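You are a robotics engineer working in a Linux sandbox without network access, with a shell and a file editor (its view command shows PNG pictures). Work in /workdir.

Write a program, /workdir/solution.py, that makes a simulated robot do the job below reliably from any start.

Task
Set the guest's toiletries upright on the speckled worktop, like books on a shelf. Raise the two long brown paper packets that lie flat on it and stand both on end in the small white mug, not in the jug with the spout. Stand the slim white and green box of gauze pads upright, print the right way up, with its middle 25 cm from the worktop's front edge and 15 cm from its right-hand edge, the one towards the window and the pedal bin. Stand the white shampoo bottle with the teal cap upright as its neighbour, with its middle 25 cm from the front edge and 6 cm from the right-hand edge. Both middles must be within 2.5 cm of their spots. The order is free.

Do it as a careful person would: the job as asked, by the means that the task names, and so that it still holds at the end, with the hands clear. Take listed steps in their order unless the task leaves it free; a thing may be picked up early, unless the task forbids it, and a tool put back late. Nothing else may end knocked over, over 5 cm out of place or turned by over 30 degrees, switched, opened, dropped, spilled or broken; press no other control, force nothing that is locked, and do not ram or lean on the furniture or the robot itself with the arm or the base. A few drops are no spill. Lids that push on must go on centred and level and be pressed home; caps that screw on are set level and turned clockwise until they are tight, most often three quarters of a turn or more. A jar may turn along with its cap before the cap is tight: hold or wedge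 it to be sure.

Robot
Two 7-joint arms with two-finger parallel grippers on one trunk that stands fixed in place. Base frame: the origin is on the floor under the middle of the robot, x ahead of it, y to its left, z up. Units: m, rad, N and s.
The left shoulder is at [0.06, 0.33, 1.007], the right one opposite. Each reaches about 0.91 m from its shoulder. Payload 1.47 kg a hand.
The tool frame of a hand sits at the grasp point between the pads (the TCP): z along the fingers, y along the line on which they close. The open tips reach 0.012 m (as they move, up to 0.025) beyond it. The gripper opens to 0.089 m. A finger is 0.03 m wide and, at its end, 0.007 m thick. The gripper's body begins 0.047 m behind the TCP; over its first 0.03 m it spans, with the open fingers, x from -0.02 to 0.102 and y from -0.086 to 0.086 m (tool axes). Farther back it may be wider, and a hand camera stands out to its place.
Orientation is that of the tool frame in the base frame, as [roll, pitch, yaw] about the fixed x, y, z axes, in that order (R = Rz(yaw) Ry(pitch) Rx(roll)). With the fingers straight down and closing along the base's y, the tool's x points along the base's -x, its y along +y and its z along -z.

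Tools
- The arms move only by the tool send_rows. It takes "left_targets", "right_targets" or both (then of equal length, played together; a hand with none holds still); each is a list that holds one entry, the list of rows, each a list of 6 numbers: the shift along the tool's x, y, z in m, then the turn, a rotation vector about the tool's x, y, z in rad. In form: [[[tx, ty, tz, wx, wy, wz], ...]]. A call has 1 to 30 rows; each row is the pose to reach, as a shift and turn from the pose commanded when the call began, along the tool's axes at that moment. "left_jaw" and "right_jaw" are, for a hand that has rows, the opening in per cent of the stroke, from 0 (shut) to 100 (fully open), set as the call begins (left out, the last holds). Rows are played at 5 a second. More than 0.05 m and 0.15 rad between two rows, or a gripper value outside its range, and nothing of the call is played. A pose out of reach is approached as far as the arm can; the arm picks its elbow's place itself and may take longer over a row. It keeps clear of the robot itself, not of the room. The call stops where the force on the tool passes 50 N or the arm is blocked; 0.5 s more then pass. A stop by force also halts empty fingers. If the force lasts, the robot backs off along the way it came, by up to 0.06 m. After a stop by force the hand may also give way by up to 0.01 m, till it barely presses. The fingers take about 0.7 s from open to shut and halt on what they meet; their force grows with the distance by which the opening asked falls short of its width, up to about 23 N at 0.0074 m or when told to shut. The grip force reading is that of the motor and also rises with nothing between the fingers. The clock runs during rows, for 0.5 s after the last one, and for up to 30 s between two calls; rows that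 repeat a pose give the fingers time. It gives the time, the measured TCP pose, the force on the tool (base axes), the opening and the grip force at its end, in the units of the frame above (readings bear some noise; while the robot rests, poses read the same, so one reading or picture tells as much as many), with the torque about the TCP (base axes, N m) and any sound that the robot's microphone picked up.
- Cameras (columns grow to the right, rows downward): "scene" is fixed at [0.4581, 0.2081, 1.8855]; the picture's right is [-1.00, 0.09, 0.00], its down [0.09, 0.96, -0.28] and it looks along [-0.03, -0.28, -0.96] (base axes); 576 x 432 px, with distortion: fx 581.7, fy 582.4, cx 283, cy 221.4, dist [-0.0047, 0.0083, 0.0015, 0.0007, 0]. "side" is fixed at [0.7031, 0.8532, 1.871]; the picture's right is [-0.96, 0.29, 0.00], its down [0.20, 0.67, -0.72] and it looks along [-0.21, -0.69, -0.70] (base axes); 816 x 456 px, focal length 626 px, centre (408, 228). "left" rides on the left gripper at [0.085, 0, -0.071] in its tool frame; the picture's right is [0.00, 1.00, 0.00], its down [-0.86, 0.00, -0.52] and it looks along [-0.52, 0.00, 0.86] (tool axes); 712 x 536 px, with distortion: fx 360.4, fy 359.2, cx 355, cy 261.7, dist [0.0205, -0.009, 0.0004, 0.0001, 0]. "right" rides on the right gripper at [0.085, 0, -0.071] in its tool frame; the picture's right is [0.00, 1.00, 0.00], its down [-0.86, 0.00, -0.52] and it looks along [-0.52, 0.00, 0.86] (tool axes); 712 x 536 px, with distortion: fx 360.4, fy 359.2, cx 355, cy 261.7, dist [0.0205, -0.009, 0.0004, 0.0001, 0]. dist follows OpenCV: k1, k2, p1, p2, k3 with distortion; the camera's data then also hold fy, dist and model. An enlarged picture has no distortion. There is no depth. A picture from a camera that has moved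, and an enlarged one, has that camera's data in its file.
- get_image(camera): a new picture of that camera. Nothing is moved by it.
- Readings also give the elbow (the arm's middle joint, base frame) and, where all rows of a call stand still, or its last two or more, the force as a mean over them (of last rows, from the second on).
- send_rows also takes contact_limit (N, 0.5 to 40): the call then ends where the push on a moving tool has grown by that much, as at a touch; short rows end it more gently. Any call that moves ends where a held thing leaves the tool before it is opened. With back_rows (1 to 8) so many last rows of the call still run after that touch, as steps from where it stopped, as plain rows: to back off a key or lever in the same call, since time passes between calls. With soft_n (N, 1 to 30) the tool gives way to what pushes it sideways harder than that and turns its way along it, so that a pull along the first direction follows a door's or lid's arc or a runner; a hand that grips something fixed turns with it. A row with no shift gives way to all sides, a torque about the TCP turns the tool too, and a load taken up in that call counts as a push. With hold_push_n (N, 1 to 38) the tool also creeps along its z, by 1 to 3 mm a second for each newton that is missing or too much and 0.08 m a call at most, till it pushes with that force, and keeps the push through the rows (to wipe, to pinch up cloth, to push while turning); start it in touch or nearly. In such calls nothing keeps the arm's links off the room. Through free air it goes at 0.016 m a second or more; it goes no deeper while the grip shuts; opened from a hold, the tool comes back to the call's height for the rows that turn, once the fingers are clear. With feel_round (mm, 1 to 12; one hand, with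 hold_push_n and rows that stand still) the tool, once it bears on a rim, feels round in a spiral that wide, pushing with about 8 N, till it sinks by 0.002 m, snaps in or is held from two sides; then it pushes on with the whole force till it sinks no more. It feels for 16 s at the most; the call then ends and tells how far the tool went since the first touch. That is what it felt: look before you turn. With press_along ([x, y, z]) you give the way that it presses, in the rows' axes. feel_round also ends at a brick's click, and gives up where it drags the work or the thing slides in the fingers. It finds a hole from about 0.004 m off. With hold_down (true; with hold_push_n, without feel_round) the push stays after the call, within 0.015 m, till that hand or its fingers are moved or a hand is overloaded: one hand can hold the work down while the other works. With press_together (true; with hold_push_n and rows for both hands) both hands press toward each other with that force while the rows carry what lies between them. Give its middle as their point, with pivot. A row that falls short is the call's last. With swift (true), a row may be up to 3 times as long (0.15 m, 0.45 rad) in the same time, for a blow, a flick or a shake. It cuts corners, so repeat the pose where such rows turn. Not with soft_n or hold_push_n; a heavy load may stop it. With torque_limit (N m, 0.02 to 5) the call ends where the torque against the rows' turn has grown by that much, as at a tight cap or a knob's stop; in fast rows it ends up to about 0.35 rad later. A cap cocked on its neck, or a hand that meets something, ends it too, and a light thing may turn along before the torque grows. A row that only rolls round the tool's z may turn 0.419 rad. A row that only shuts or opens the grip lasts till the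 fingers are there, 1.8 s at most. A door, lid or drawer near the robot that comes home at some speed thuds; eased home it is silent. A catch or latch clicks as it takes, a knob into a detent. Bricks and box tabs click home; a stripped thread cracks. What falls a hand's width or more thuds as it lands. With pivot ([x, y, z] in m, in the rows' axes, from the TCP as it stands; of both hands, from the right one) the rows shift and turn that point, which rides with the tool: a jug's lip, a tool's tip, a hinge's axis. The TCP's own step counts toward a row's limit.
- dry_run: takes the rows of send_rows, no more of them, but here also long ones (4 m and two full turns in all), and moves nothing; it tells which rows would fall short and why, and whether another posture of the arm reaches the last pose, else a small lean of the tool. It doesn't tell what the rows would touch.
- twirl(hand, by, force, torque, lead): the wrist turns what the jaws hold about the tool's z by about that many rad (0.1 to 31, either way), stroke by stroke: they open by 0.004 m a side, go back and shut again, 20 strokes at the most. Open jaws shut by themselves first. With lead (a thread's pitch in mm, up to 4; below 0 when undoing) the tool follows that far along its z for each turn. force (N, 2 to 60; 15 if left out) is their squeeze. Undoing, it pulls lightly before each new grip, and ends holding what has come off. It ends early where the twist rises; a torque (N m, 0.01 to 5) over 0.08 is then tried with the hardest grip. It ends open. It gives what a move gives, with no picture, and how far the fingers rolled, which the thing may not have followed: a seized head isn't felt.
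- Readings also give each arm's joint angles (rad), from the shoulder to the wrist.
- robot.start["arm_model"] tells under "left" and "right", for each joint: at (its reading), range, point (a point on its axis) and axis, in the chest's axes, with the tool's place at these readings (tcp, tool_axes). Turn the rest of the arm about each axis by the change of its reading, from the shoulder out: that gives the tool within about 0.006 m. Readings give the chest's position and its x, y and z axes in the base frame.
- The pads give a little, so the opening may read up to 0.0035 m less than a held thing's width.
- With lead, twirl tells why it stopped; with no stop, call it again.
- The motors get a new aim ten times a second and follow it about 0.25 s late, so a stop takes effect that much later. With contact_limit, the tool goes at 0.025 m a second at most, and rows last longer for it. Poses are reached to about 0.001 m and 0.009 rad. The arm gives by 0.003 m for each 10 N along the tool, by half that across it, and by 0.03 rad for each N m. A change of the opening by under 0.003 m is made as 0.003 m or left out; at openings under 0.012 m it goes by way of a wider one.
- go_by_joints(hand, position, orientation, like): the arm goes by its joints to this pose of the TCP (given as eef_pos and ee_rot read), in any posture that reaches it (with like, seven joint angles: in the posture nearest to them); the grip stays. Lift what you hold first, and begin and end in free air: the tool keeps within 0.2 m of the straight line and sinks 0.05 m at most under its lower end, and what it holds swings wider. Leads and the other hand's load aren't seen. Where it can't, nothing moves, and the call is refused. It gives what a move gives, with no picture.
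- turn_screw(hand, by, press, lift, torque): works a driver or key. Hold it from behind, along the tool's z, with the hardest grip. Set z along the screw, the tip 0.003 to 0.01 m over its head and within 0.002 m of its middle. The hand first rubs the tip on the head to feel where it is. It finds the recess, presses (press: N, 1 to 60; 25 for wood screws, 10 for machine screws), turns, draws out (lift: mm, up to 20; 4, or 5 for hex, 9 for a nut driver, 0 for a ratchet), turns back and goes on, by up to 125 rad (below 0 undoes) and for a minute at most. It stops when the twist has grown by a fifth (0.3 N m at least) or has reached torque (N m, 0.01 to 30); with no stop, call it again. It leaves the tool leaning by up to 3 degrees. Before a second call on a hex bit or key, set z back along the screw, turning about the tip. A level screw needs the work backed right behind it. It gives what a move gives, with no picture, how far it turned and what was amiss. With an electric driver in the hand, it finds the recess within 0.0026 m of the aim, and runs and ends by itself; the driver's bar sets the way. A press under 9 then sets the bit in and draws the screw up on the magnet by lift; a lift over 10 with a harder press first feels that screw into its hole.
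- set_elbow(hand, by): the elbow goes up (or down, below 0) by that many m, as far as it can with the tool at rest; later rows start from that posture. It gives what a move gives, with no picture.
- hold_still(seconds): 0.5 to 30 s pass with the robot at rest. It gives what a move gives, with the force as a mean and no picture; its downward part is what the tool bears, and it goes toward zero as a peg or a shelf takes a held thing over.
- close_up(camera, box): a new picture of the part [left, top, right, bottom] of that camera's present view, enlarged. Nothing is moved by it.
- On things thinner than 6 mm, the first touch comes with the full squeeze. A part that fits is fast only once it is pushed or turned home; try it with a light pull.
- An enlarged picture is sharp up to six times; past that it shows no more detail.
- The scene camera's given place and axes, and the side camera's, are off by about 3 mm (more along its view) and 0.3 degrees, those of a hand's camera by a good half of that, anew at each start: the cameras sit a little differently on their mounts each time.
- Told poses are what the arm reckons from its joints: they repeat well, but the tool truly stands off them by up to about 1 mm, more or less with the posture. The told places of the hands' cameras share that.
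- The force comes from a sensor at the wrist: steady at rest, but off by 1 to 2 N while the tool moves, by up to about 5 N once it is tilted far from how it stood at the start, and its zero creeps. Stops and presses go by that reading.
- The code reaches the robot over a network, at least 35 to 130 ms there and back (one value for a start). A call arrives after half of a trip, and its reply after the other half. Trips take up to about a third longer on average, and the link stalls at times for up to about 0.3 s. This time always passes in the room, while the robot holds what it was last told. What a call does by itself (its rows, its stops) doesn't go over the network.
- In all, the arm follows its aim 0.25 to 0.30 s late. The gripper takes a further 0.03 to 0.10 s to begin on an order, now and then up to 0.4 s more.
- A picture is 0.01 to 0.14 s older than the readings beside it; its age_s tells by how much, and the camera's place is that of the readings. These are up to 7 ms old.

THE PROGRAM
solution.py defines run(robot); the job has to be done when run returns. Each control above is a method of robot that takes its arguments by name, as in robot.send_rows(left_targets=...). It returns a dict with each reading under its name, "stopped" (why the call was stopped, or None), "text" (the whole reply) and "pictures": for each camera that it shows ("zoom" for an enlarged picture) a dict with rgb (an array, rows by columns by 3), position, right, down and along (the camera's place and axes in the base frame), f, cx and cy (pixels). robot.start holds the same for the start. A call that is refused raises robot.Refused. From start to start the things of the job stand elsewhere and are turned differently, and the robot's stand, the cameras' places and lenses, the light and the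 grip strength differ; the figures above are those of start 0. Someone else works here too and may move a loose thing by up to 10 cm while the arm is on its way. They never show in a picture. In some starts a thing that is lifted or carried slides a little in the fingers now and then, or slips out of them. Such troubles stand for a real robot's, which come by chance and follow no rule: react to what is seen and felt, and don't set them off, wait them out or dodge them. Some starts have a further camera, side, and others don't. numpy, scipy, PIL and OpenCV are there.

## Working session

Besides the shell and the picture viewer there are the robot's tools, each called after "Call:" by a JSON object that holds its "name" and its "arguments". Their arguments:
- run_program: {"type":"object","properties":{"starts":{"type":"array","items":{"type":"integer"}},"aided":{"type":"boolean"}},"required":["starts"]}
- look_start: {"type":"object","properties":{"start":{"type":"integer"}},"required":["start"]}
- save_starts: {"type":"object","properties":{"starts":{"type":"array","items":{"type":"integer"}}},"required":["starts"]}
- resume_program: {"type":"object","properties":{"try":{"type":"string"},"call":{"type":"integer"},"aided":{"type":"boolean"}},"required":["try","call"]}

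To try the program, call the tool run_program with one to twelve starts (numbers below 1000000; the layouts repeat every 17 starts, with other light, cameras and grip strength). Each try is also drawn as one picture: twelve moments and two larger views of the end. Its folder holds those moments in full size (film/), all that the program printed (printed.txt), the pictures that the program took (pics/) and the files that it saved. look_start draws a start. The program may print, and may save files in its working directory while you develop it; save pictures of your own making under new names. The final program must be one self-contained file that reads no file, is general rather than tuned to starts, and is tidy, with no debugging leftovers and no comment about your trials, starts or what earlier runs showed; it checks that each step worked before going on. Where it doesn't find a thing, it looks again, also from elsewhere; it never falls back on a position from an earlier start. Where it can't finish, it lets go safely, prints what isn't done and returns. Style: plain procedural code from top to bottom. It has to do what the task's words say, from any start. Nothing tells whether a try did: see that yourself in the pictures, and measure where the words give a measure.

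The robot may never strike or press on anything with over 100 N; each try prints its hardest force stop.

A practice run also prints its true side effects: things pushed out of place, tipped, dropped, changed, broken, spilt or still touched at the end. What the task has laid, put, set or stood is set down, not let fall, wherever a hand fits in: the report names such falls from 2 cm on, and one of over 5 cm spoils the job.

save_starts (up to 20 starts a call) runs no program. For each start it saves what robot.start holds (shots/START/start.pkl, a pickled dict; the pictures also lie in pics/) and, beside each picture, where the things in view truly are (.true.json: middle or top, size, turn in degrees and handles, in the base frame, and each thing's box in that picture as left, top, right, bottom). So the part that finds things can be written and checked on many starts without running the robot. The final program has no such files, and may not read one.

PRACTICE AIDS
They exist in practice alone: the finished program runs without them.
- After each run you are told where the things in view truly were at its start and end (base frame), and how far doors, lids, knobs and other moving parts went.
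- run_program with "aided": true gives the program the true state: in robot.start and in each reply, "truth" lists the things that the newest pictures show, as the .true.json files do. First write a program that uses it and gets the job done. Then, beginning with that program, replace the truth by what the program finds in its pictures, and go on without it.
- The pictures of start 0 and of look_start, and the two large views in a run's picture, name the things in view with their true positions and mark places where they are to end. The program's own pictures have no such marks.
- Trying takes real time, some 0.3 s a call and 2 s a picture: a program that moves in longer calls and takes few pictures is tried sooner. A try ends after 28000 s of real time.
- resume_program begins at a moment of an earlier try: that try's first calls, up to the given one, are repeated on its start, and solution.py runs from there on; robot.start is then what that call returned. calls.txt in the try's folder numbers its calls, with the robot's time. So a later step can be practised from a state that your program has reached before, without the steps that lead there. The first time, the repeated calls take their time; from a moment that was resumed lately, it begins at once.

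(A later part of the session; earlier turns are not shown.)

View /workdir/dev/m_scene.png

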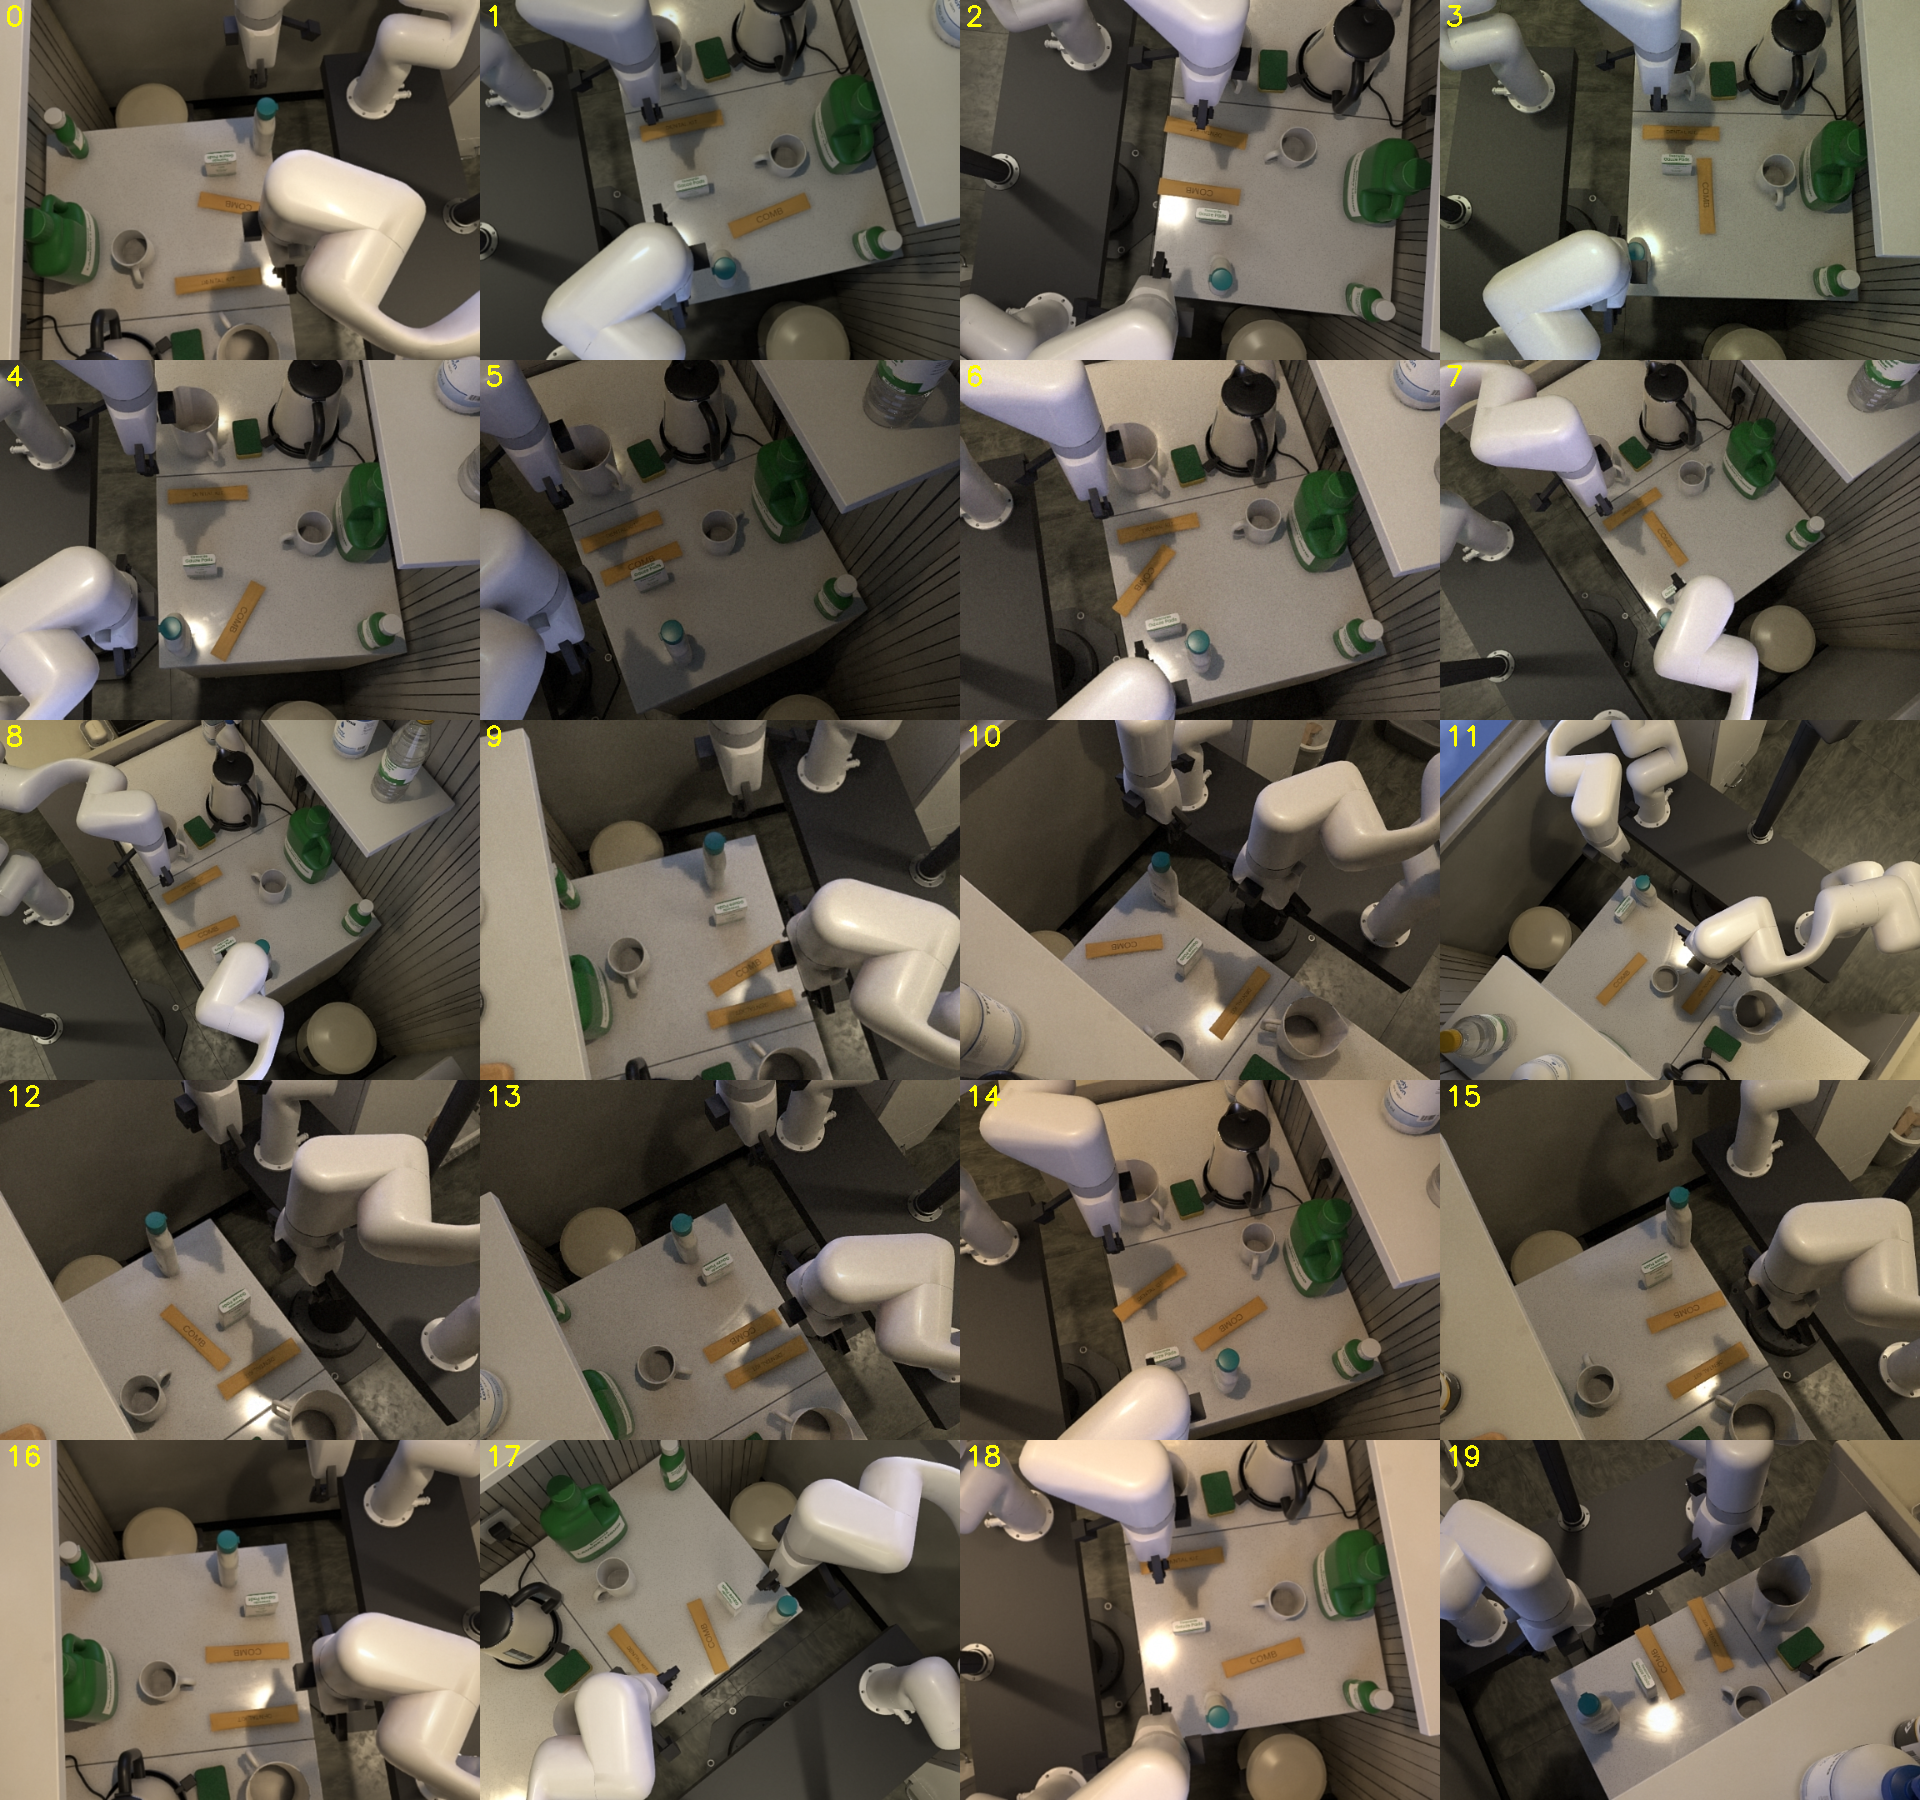

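View /workdir/dev/m_left.png

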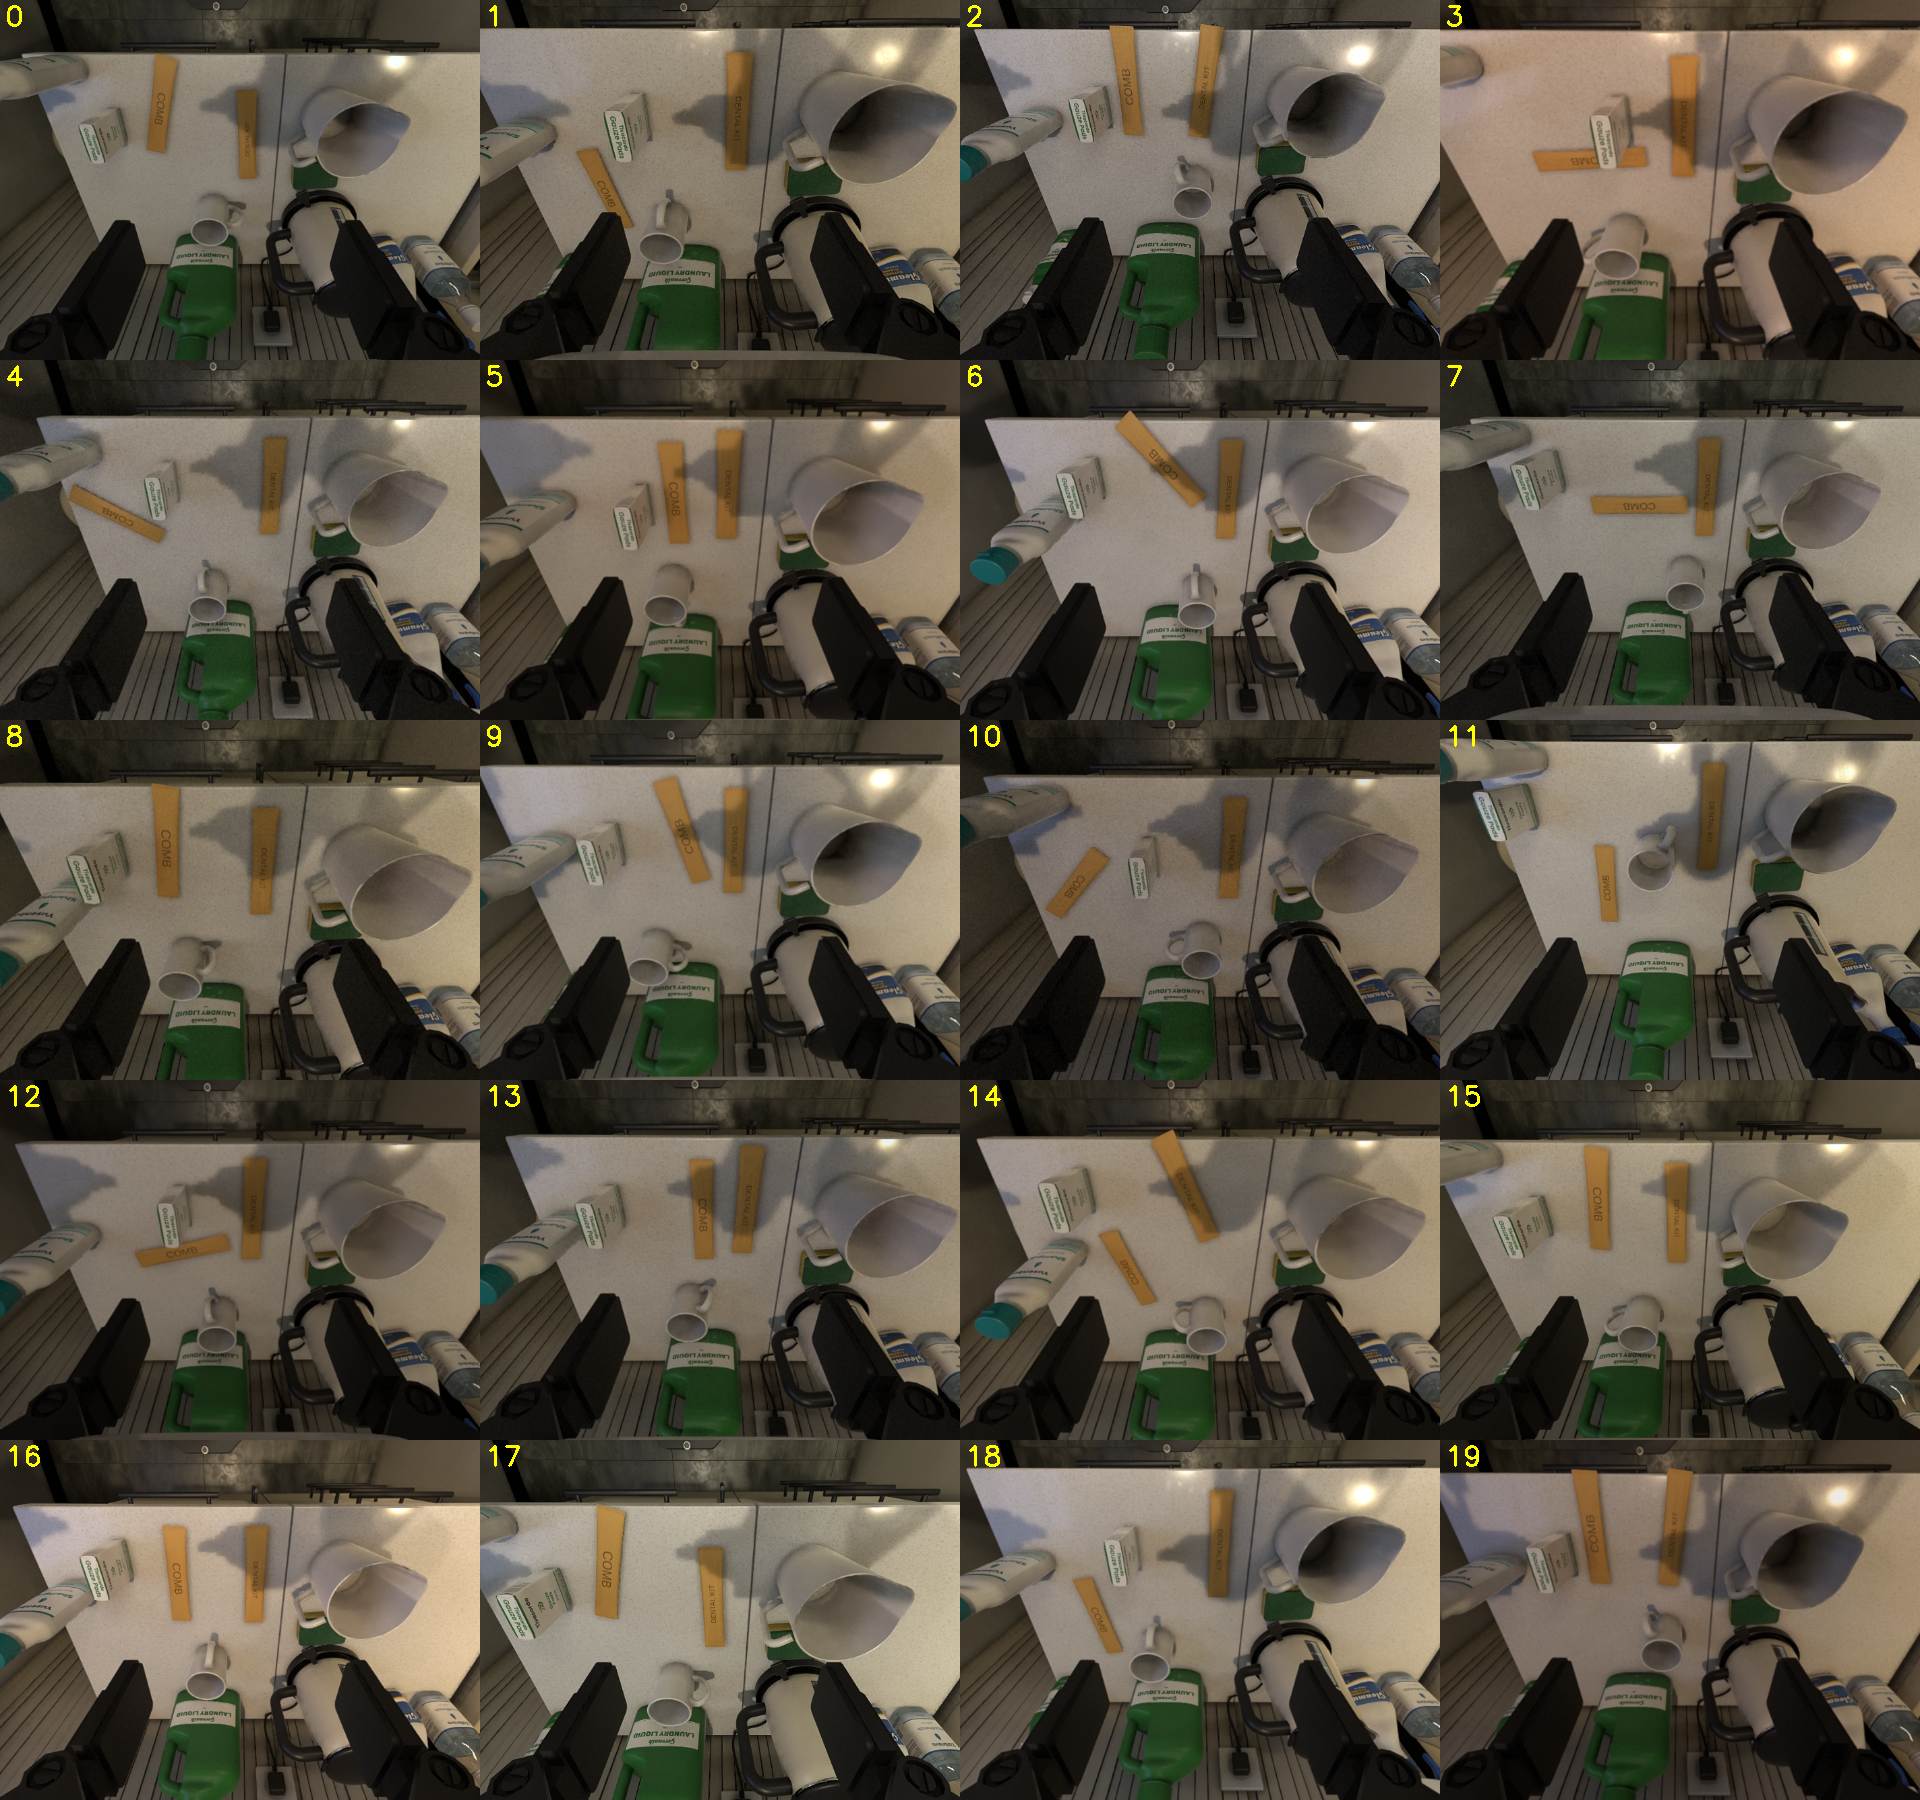

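View /workdir/dev/m_side.png

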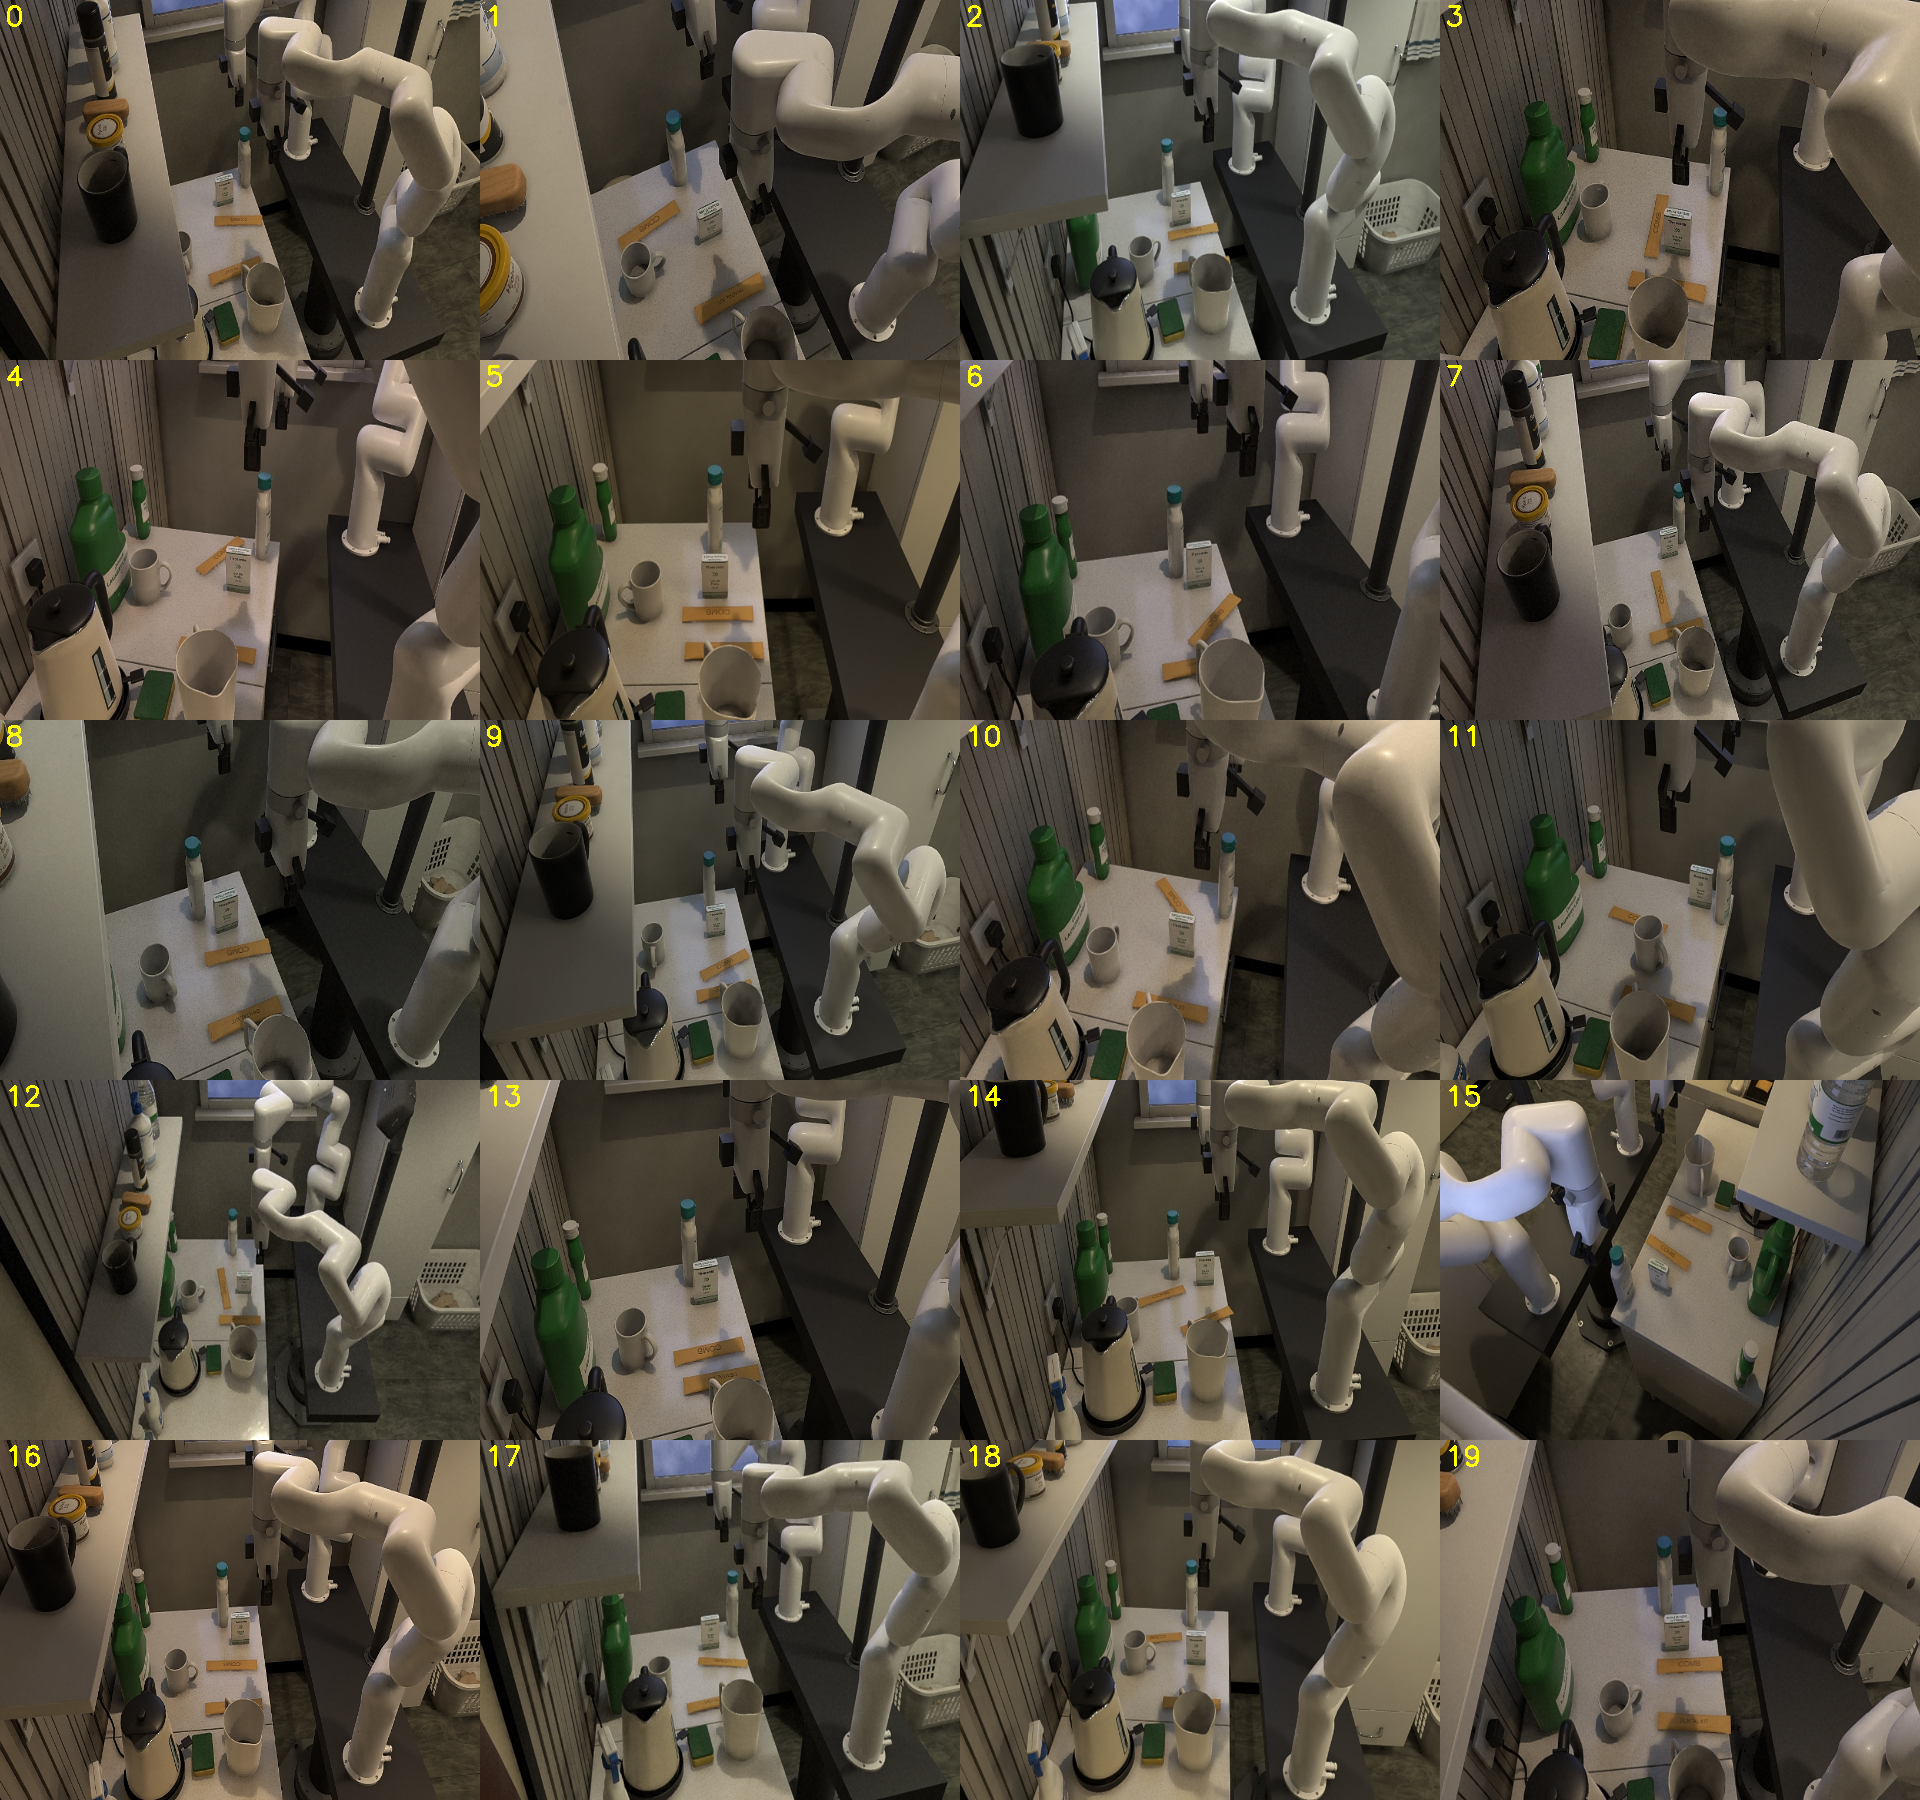

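```bash
cd /workdir; cat > dev/lib.py <<'E'
import numpy as np, cv2, pickle, json, glob
def load(s):
    st=pickle.load(open(f'/workdir/shots/{s}/start.pkl','rb')); T={}
    for f in glob.glob(f'/workdir/shots/{s}/pics/*.true.json'):
        for t in json.load(open(f))['things']: T[t['name']]=t
    return st,T
def project(p,P):
    P=np.asarray(P,float); d=P-np.asarray(p['position'])
    z=d@np.asarray(p['along']); x=d@np.asarray(p['right'])/z; y=d@np.asarray(p['down'])/z
    k=p.get('dist',None)
    if k is not None:
        r2=x*x+y*y; g=1+k[0]*r2+k[1]*r2*r2+k[4]*r2**3
        x,y=x*g+2*k[2]*x*y+k[3]*(r2+2*x*x), y*g+k[2]*(r2+2*y*y)+2*k[3]*x*y
    return np.stack([p['cx']+p['f']*x,p['cy']+p.get('fy',p['f'])*y],-1)
def ray(p,uv):
    uv=np.asarray(uv,float).reshape(-1,1,2)
    K=np.array([[p['f'],0,p['cx']],[0,p.get('fy',p['f']),p['cy']],[0,0,1]])
    n=cv2.undistortPoints(uv,K,np.asarray(p.get('dist',np.zeros(5)),float)).reshape(-1,2)
    return n[:,:1]*p['right']+n[:,1:]*p['down']+p['along']
def onplane(p,uv,z):
    r=ray(p,uv); return p['position']+r*((z-p['position'][2])/r[:,2:])
def ortho(p,z,x0,x1,y0,y1,res=0.001):
    xs=np.arange(x1,x0,-res); ys=np.arange(y1,y0,-res)
    X,Y=np.meshgrid(xs,ys,indexing='ij')
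    uv=project(p,np.stack([X,Y,np.full_like(X,z)],-1)).astype(np.float32)
    return cv2.remap(p['rgb'],uv[...,0],uv[...,1],cv2.INTER_LINEAR)
E
cat > dev/t1.py <<'E'
from lib import *
for s in (0,2,4,9,11,12,16):
    st,T=load(s); p=st['pictures']['left']; c=T['wash cupboard worktop']['top']
    o=ortho(p,0.77,c[0]-0.35,c[0]+0.35,c[1]-0.3,c[1]+0.3,0.0005).astype(float).mean(2)
    xs=np.arange(c[0]+0.35,c[0]-0.35,-0.0005); ys=np.arange(c[1]+0.3,c[1]-0.3,-0.0005)
    col=o[:,(ys>c[1]+0.05)&(ys<c[1]+0.12)].mean(1); g=np.gradient(col); m=xs<c[0]-0.2
    row=o[(xs>c[0]-0.05)&(xs<c[0]+0.05)].mean(0); h=np.gradient(row); n=ys<c[1]-0.15
    l=(ys>c[1]+0.2)&(ys<c[1]+0.25)
    row2=o[(xs>c[0]-0.25)&(xs<c[0]-0.2)].mean(0)
    print(s,'front',xs[m][np.argmin(g[m])]-c[0],'right',ys[n][np.argmin(h[n])]-c[1],'seam',ys[l][np.argmin(row2[l])]-c[1])
# shelf edge from two fixed cameras
st,T=load(12)
for c in('scene','side'):
    p=st['pictures'][c]; print(c,p['position'])
for s in (4,5,7,8,15):
    st,T=load(s); print(s,T['wash cupboard worktop']['top'])
ims=[]
for s in (4,7,8,2):
    st,T=load(s); c=T['wash cupboard worktop']['top']
    p=st['pictures']['scene' if s!=2 else 'side']
    o=ortho(p,1.37,c[0]-0.1,c[0]+0.4,c[1]-0.3,c[1]+0.7,0.002)
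    for i in range(0,250,25): cv2.line(o,(0,i),(500,i),(255,255,0) if i==200 else (0,120,0),1)
    for i in range(0,500,50): cv2.line(o,(i,0),(i,250),(255,255,0) if i==350 else (0,120,0),1)
    ims.append(o)
cv2.imwrite('v.png',np.vstack([np.hstack(ims[:2]),np.hstack(ims[2:])])[:,:,::-1])
E
cd dev; python3 t1.py
```

```text
0 front -0.27549999999993113 right -0.23450000000000043 seam 0.22749999999999992
2 front -0.27549999999993113 right -0.22850000000000042 seam 0.23249999999999993
4 front -0.27249999999993146 right -0.23200000000000048 seam 0.22599999999999992
9 front -0.33349999999992475 right -0.2280000000000005 seam 0.2289999999999999
11 front -0.2774999999999309 right -0.23000000000000048 seam 0.23049999999999993
12 front -0.2739999999999313 right -0.22700000000000048 seam 0.22649999999999992
16 front -0.2739999999999313 right -0.22750000000000054 seam 0.23199999999999993
scene [0.6375 0.3314 1.8173]
side [0.4482 1.0776 2.2291]
4 [0.609, -0.012, 0.77]
5 [0.609, -0.062, 0.77]
7 [0.609, -0.012, 0.77]
8 [0.609, -0.012, 0.77]
15 [0.609, -0.062, 0.77]
```

View /workdir/dev/v.png

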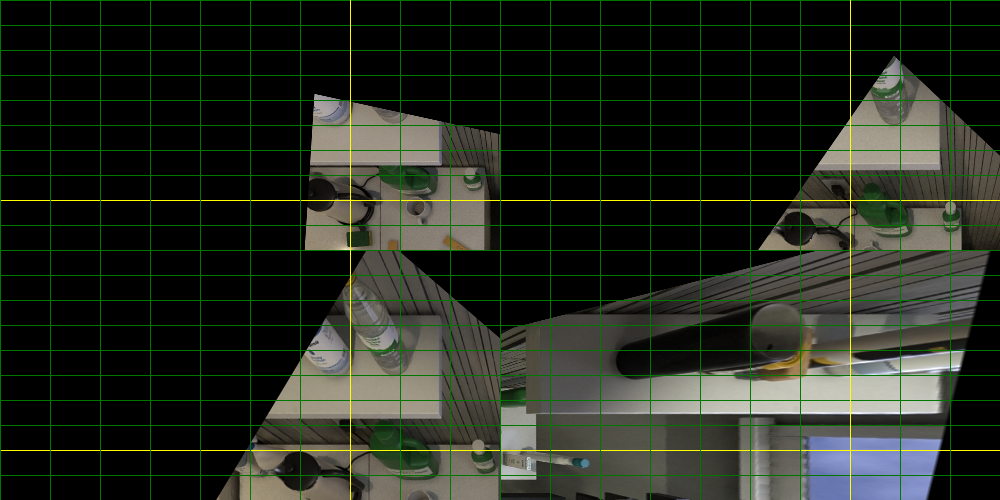

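```bash
cd /workdir; cat > dev/base_explore.py <<'E'
import numpy as np, cv2, pickle
from scipy.spatial.transform import Rotation as Rot
def Rm(rpy): return Rot.from_euler('xyz',rpy).as_matrix()
def frame(z,x):
    z=np.array(z,float); z/=np.linalg.norm(z); x=np.array(x,float); x-=z*(x@z); x/=np.linalg.norm(x)
    return np.stack([x,np.cross(z,x),z],1)
S={}
def init(robot):
    S['r']=robot; S['last']=robot.start
    for h in('left','right'): S[h]=(np.array(robot.start[h+'_eef_pos']),Rm(robot.start[h+'_ee_rot']))
    S['log']=[]
def sync(h,r):
    S[h]=(np.array(r[h+'_eef_pos']),Rm(r[h+'_ee_rot']))
def move(h,p,R=None,step=0.035,rstep=0.12,jaw=None,**kw):
    p=np.array(p,float); p0,R0=S[h]; R=R0 if R is None else R
    rv=Rot.from_matrix(R0.T@R).as_rotvec()
    n=int(max(np.linalg.norm(p-p0)/step,np.linalg.norm(rv)/rstep))+1
    poses=[(p0+(p-p0)*t,R0@Rot.from_rotvec(rv*t).as_matrix()) for t in np.arange(1,n+1)/n]
    if jaw is not None: poses+=[poses[-1]]*3
    for i in range(0,len(poses),30):
        p0,R0=S[h]
        rows=[[float(v) for v in np.r_[R0.T@(a-p0),Rot.from_matrix(R0.T@b).as_rotvec()]] for a,b in poses[i:i+30]]
        k={h+'_targets':[rows]}; k.update(kw)
        if jaw is not None: k[h+'_jaw']=jaw
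        r=S['r'].send_rows(**k); S[h]=poses[i:i+30][-1]
        if r['stopped']: sync(h,r); break
    S['last']=r
    print(h,'->',np.round(p,3),'at',r[h+'_eef_pos'],r[h+'_ee_rot'],'q',r[h+'_joint angles'],'open',r[h+'_opening'],'F',r[h+'_wrist_force'],'stop',r['stopped'],list(r['pictures']),'t',r['time_s'])
    return r
def shot(name,cam):
    r=S['r'].get_image(camera=cam); S['log'].append((name,r['pictures'][cam],{k:v for k,v in S['last'].items() if k!='pictures'}))
    cv2.imwrite(f'my_{name}.png',r['pictures'][cam]['rgb'][:,:,::-1]); return r
def save():
    pickle.dump(S['log'],open('log.pkl','wb'))
E
cat dev/base_explore.py > solution.py; cat >> solution.py <<'E'
def run(robot):
    init(robot)
    r=robot.get_image(camera='left'); print(r.keys()); print(r['text'])
    D=frame([0,0,-1],[-1,0,0])
    move('right',[0.36,-0.25,1.15],D)
    move('left',[0.38,0.25,1.2],D)
    print(S['last']['text'])
    move('right',[0.40,-0.2,1.2],frame([0,0,-1],[0,1,0]))
    a=np.radians(31)
    V=frame([np.sin(a),0,-np.cos(a)],[1,0,0])
    move('right',[0.47,-0.12,1.16],V); shot('top1','right')
    move('right',[0.47,0.05,1.16],V); shot('top2','right')
    move('right',[0.47,-0.03,1.0],V); shot('top3','right')
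    F=frame([0,0,-1],[1,0,0])
    move('right',[0.5,-0.03,0.95],F)
    r=robot.dry_run(right_targets=[[[0,0,0.1,0,0,0]]]); print(r)
    # left camera looks at right gripper
    move('left',[0.45,0.28,1.05],frame([0,-0.6,-0.8],[0,-0.8,0.6]))
    move('left',[0.47,0.22,1.03],frame([0,-0.6,-0.8],[0,-0.8,0.6]))
    shot('g1','left'); shot('s1','side')
    save()
E
```

```text
(no output)
```

```bash
cd /workdir; cat dev/base_explore.py > solution.py; cat >> solution.py <<'E'
def run(robot):
    init(robot)
    r=robot.get_image(camera='left'); print(r.keys()); print(r['text'])
    D=frame([0,0,-1],[-1,0,0])
    move('right',[0.36,-0.25,1.15],D)
    move('left',[0.38,0.35,1.2],D)
    print(S['last']['text'])
    move('right',[0.40,-0.2,1.2],frame([0,0,-1],[0,1,0]))
    a=np.radians(31)
    V=frame([np.sin(a),0,-np.cos(a)],[1,0,0])
    move('right',[0.47,-0.12,1.16],V); shot('top1','right')
    move('right',[0.47,0.05,1.16],V); shot('top2','right')
    move('right',[0.53,-0.06,1.0],V); shot('top3','right')
    F=frame([0,0,-1],[1,0,0])
    move('right',[0.5,-0.15,1.03],F)
    r=robot.dry_run(right_targets=[[[0,0,0.1,0,0,0]]]); print(r)
    L=frame([0,-0.86,-0.52],[0,0.52,-0.86])
    move('left',[0.5,0.12,1.17],L)
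    shot('g1','left'); shot('s1','side')
    move('right',[0.5,-0.15,1.03],frame([0,0,-1],[0,1,0])); shot('g2','left')
    move('right',[0.5,-0.15,1.03],frame([0,0,-1],[0,-1,0])); shot('g3','left')
    move('left',[0.5,0.0,1.06],L); shot('g4','left')
    move('right',[0.5,-0.15,1.03],jaw=44); shot('g5','left')
    move('right',[0.5,-0.15,1.03],F); shot('g6','left')
    move('right',[0.5,-0.15,1.03],jaw=100); shot('g7','left')
    move('left',[0.45,0.35,1.2],D)
    for j in (100,70,44,20):
        move('right',[0.57,-0.03,0.82],F,jaw=j)
        move('right',[0.57,-0.03,0.77],F,step=0.005,contact_limit=3)
        r=robot.hold_still(seconds=0.5); print(r['right_eef_pos'],r['right_wrist_force'])
    move('right',[0.57,-0.03,1.05],F)
    save()
E
```

```text
(no output)
```

Call:
{"name": "run_program", "arguments": {"starts": [0]}}

```text
start 0: the program ran to its end; ended at 65 s after 41 calls; force stops 0; side effects: none; picture: runs/002_start0/film.png
truly, at the start (base frame, m): dental kit packet middle [0.489, 0.103, 0.776], turned 92.0 degrees; mug middle [0.664, 0.041, 0.817], turned 100.0 degrees; comb packet middle [0.428, -0.065, 0.774], turned -106.0 degrees; shampoo bottle middle [0.356, -0.22, 0.867], turned -90.0 degrees; wash cupboard worktop top [0.609, -0.062, 0.77], turned -90.0 degrees; box of gauze pads middle [0.46, -0.155, 0.822], turned 0.0 degrees; shampoo bottle flip lid middle [0.356, -0.22, 0.97], turned to -0.0 degrees (shut 0.0, open 150.0); white jug middle [0.45, 0.242, 0.843], turned -60.0 degrees; kettle lid middle [0.711, 0.279, 0.985], turned to -0.0 degrees (shut 0.0, open 82.0); shower gel bottle flip lid middle [0.8, -0.25, 0.95], turned to -0.0 degrees (shut 0.0, open 150.0); lid middle [0.8, 0.0, 1.036], turned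 -90.0 degrees
truly, at the end (base frame, m): dental kit packet middle [0.489, 0.103, 0.776], turned 92.0 degrees; mug middle [0.664, 0.041, 0.817], turned 100.0 degrees; comb packet middle [0.428, -0.065, 0.774], turned -106.0 degrees; shampoo bottle middle [0.356, -0.22, 0.867], turned -90.0 degrees; wash cupboard worktop top [0.609, -0.062, 0.77], turned -90.0 degrees; box of gauze pads middle [0.46, -0.155, 0.822], turned 0.0 degrees; shampoo bottle flip lid middle [0.356, -0.22, 0.97], turned to -0.0 degrees (shut 0.0, open 150.0); lid middle [0.8, 0.0, 1.036], turned -90.0 degrees; shower gel bottle flip lid middle [0.8, -0.25, 0.95], turned to -0.0 degrees (shut 0.0, open 150.0); shower gel bottle middle [0.8, -0.25, 0.858], turned -80.0 degrees; laundry detergent middle [0.8, 0.0, 0.911], turned -90.0 degrees; mug middle [0.78, 0.36, 1.417], turned -115.0 degrees; wash cupboard drawer middle [0.545, -0.062, 0.641], slid to 0.0 (shut 0.0, open 0.415)
truly, parts that move: shampoo bottle flip lid turns from 0 (shut) to 150 (open) degrees: -0 at the start, -0 to -0 on the way, -0 at the end; kettle lid turns from 0 (shut) to 82 (open) degrees: -0 at the start, -0 to -0 on the way, -0 at the end; shower gel bottle flip lid turns from 0 (shut) to 150 (open) degrees: -0 at the start, -0 to -0 on the way, -0 at the end; kettle switch turns from 0 (shut) to 14 (open) degrees: 0 at the start, 0 to 0 on the way, 0 at the end; wash cupboard drawer slides from 0 (shut) to 415 (open) mm: 0 at the start, 0 to 0 on the way, 0 at the end
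.744, 1.738, -1.513, 2.402, -3.06] open 0.0389 F [0.3, 0.0, -0.1] stop None [] t 36.1
right -> [ 0.5  -0.15  1.03] at [0.5, -0.1499, 1.0295] [3.141, -0.002, -1.929] q [2.71, -1.655, -0.744, 1.738, -1.513, 2.402, -3.06] open 0.0389 F [0.1, 0.0, -0.2] stop None [] t 37.1
right -> [ 0.5  -0.15  1.03] at [0.5, -0.1499, 1.0295] [3.141, -0.002, -1.929] q [2.71, -1.655, -0.744, 1.738, -1.513, 2.402, -3.06] open 0.0888 F [0.1, 0.1, -0.2] stop None [] t 39.0
left -> [0.45 0.35 1.2 ] at [0.3797, 0.4255, 1.3358] [3.049, -0.08, -2.979] q [2.346, -0.562, -0.925, 0.536, -1.351, 2.782, -2.782] open 0.0888 F [0.0, -0.2, 0.2] stop None [] t 43.7
right -> [ 0.57 -0.03  0.82] at [0.5004, -0.1507, 1.0274] [3.14, 0.0, -1.927] q [2.768, -1.714, -0.674, 1.744, -1.583, 2.475, -3.06] open 0.0888 F [-0.1, 0.0, -0.5] stop None [] t 44.5
right -> [ 0.57 -0.03  0.77] at [0.5003, -0.1514, 0.9861] [-3.141, -0.004, -1.937] q [2.637, -1.731, -0.824, 1.843, -1.534, 2.334, -3.056] open 0.0888 F [-0.3, 0.0, 0.0] stop None [] t 47.0
[0.5004, -0.1514, 0.986] [-0.3, -0.1, 0.0]
right -> [ 0.57 -0.03  0.82] at [0.5004, -0.1518, 1.0362] [3.133, -0.002, -1.936] q [2.698, -1.623, -0.756, 1.714, -1.482, 2.386, -3.058] open 0.0621 F [0.2, 0.1, -0.5] stop None [] t 49.7
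right -> [ 0.57 -0.03  0.77] at [0.5007, -0.1514, 0.9859] [3.133, -0.002, -1.936] q [2.628, -1.723, -0.834, 1.838, -1.52, 2.321, -3.06] open 0.0621 F [0.2, 0.1, -0.2] stop None [] t 52.3
[0.5007, -0.1513, 0.9861] [0.2, 0.1, -0.1]
right -> [ 0.57 -0.03  0.82] at [0.5001, -0.1512, 1.0357] [3.133, -0.002, -1.936] q [2.695, -1.621, -0.759, 1.716, -1.478, 2.382, -3.058] open 0.0389 F [0.0, -0.3, -0.1] stop None [] t 55.0
right -> [ 0.57 -0.03  0.77] at [0.5002, -0.1518, 0.9857] [3.133, -0.004, -1.936] q [2.625, -1.721, -0.836, 1.838, -1.517, 2.318, -3.06] open 0.0389 F [0.1, -0.4, 0.1] stop None [] t 57.6
[0.5, -0.1517, 0.9858] [0.1, -0.2, 0.1]
right -> [ 0.57 -0.03  0.82] at [0.5006, -0.1513, 1.0356] [3.133, -0.002, -1.936] q [2.695, -1.62, -0.761, 1.714, -1.478, 2.381, -3.06] open 0.0181 F [-0.1, -0.3, 0.0] stop None [] t 60.3
right -> [ 0.57 -0.03  0.77] at [0.5002, -0.1519, 0.9858] [3.133, -0.002, -1.936] q [2.628, -1.726, -0.833, 1.84, -1.52, 2.323, -3.06] open 0.0181 F [-0.2, 0.1, -0.1] stop None [] t 62.9
[0.5004, -0.1518, 0.9858] [-0.2, 0.2, -0.3]
right -> [ 0.57 -0.03  1.05] at [0.5009, -0.152, 1.0702] [3.131, -0.002, -1.936] q [2.805, -1.595, -0.642, 1.611, -1.538, 2.501, -3.063] open 0.0181 F [-0.1, 0.3, -0.1] stop None [] t 65.3
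```

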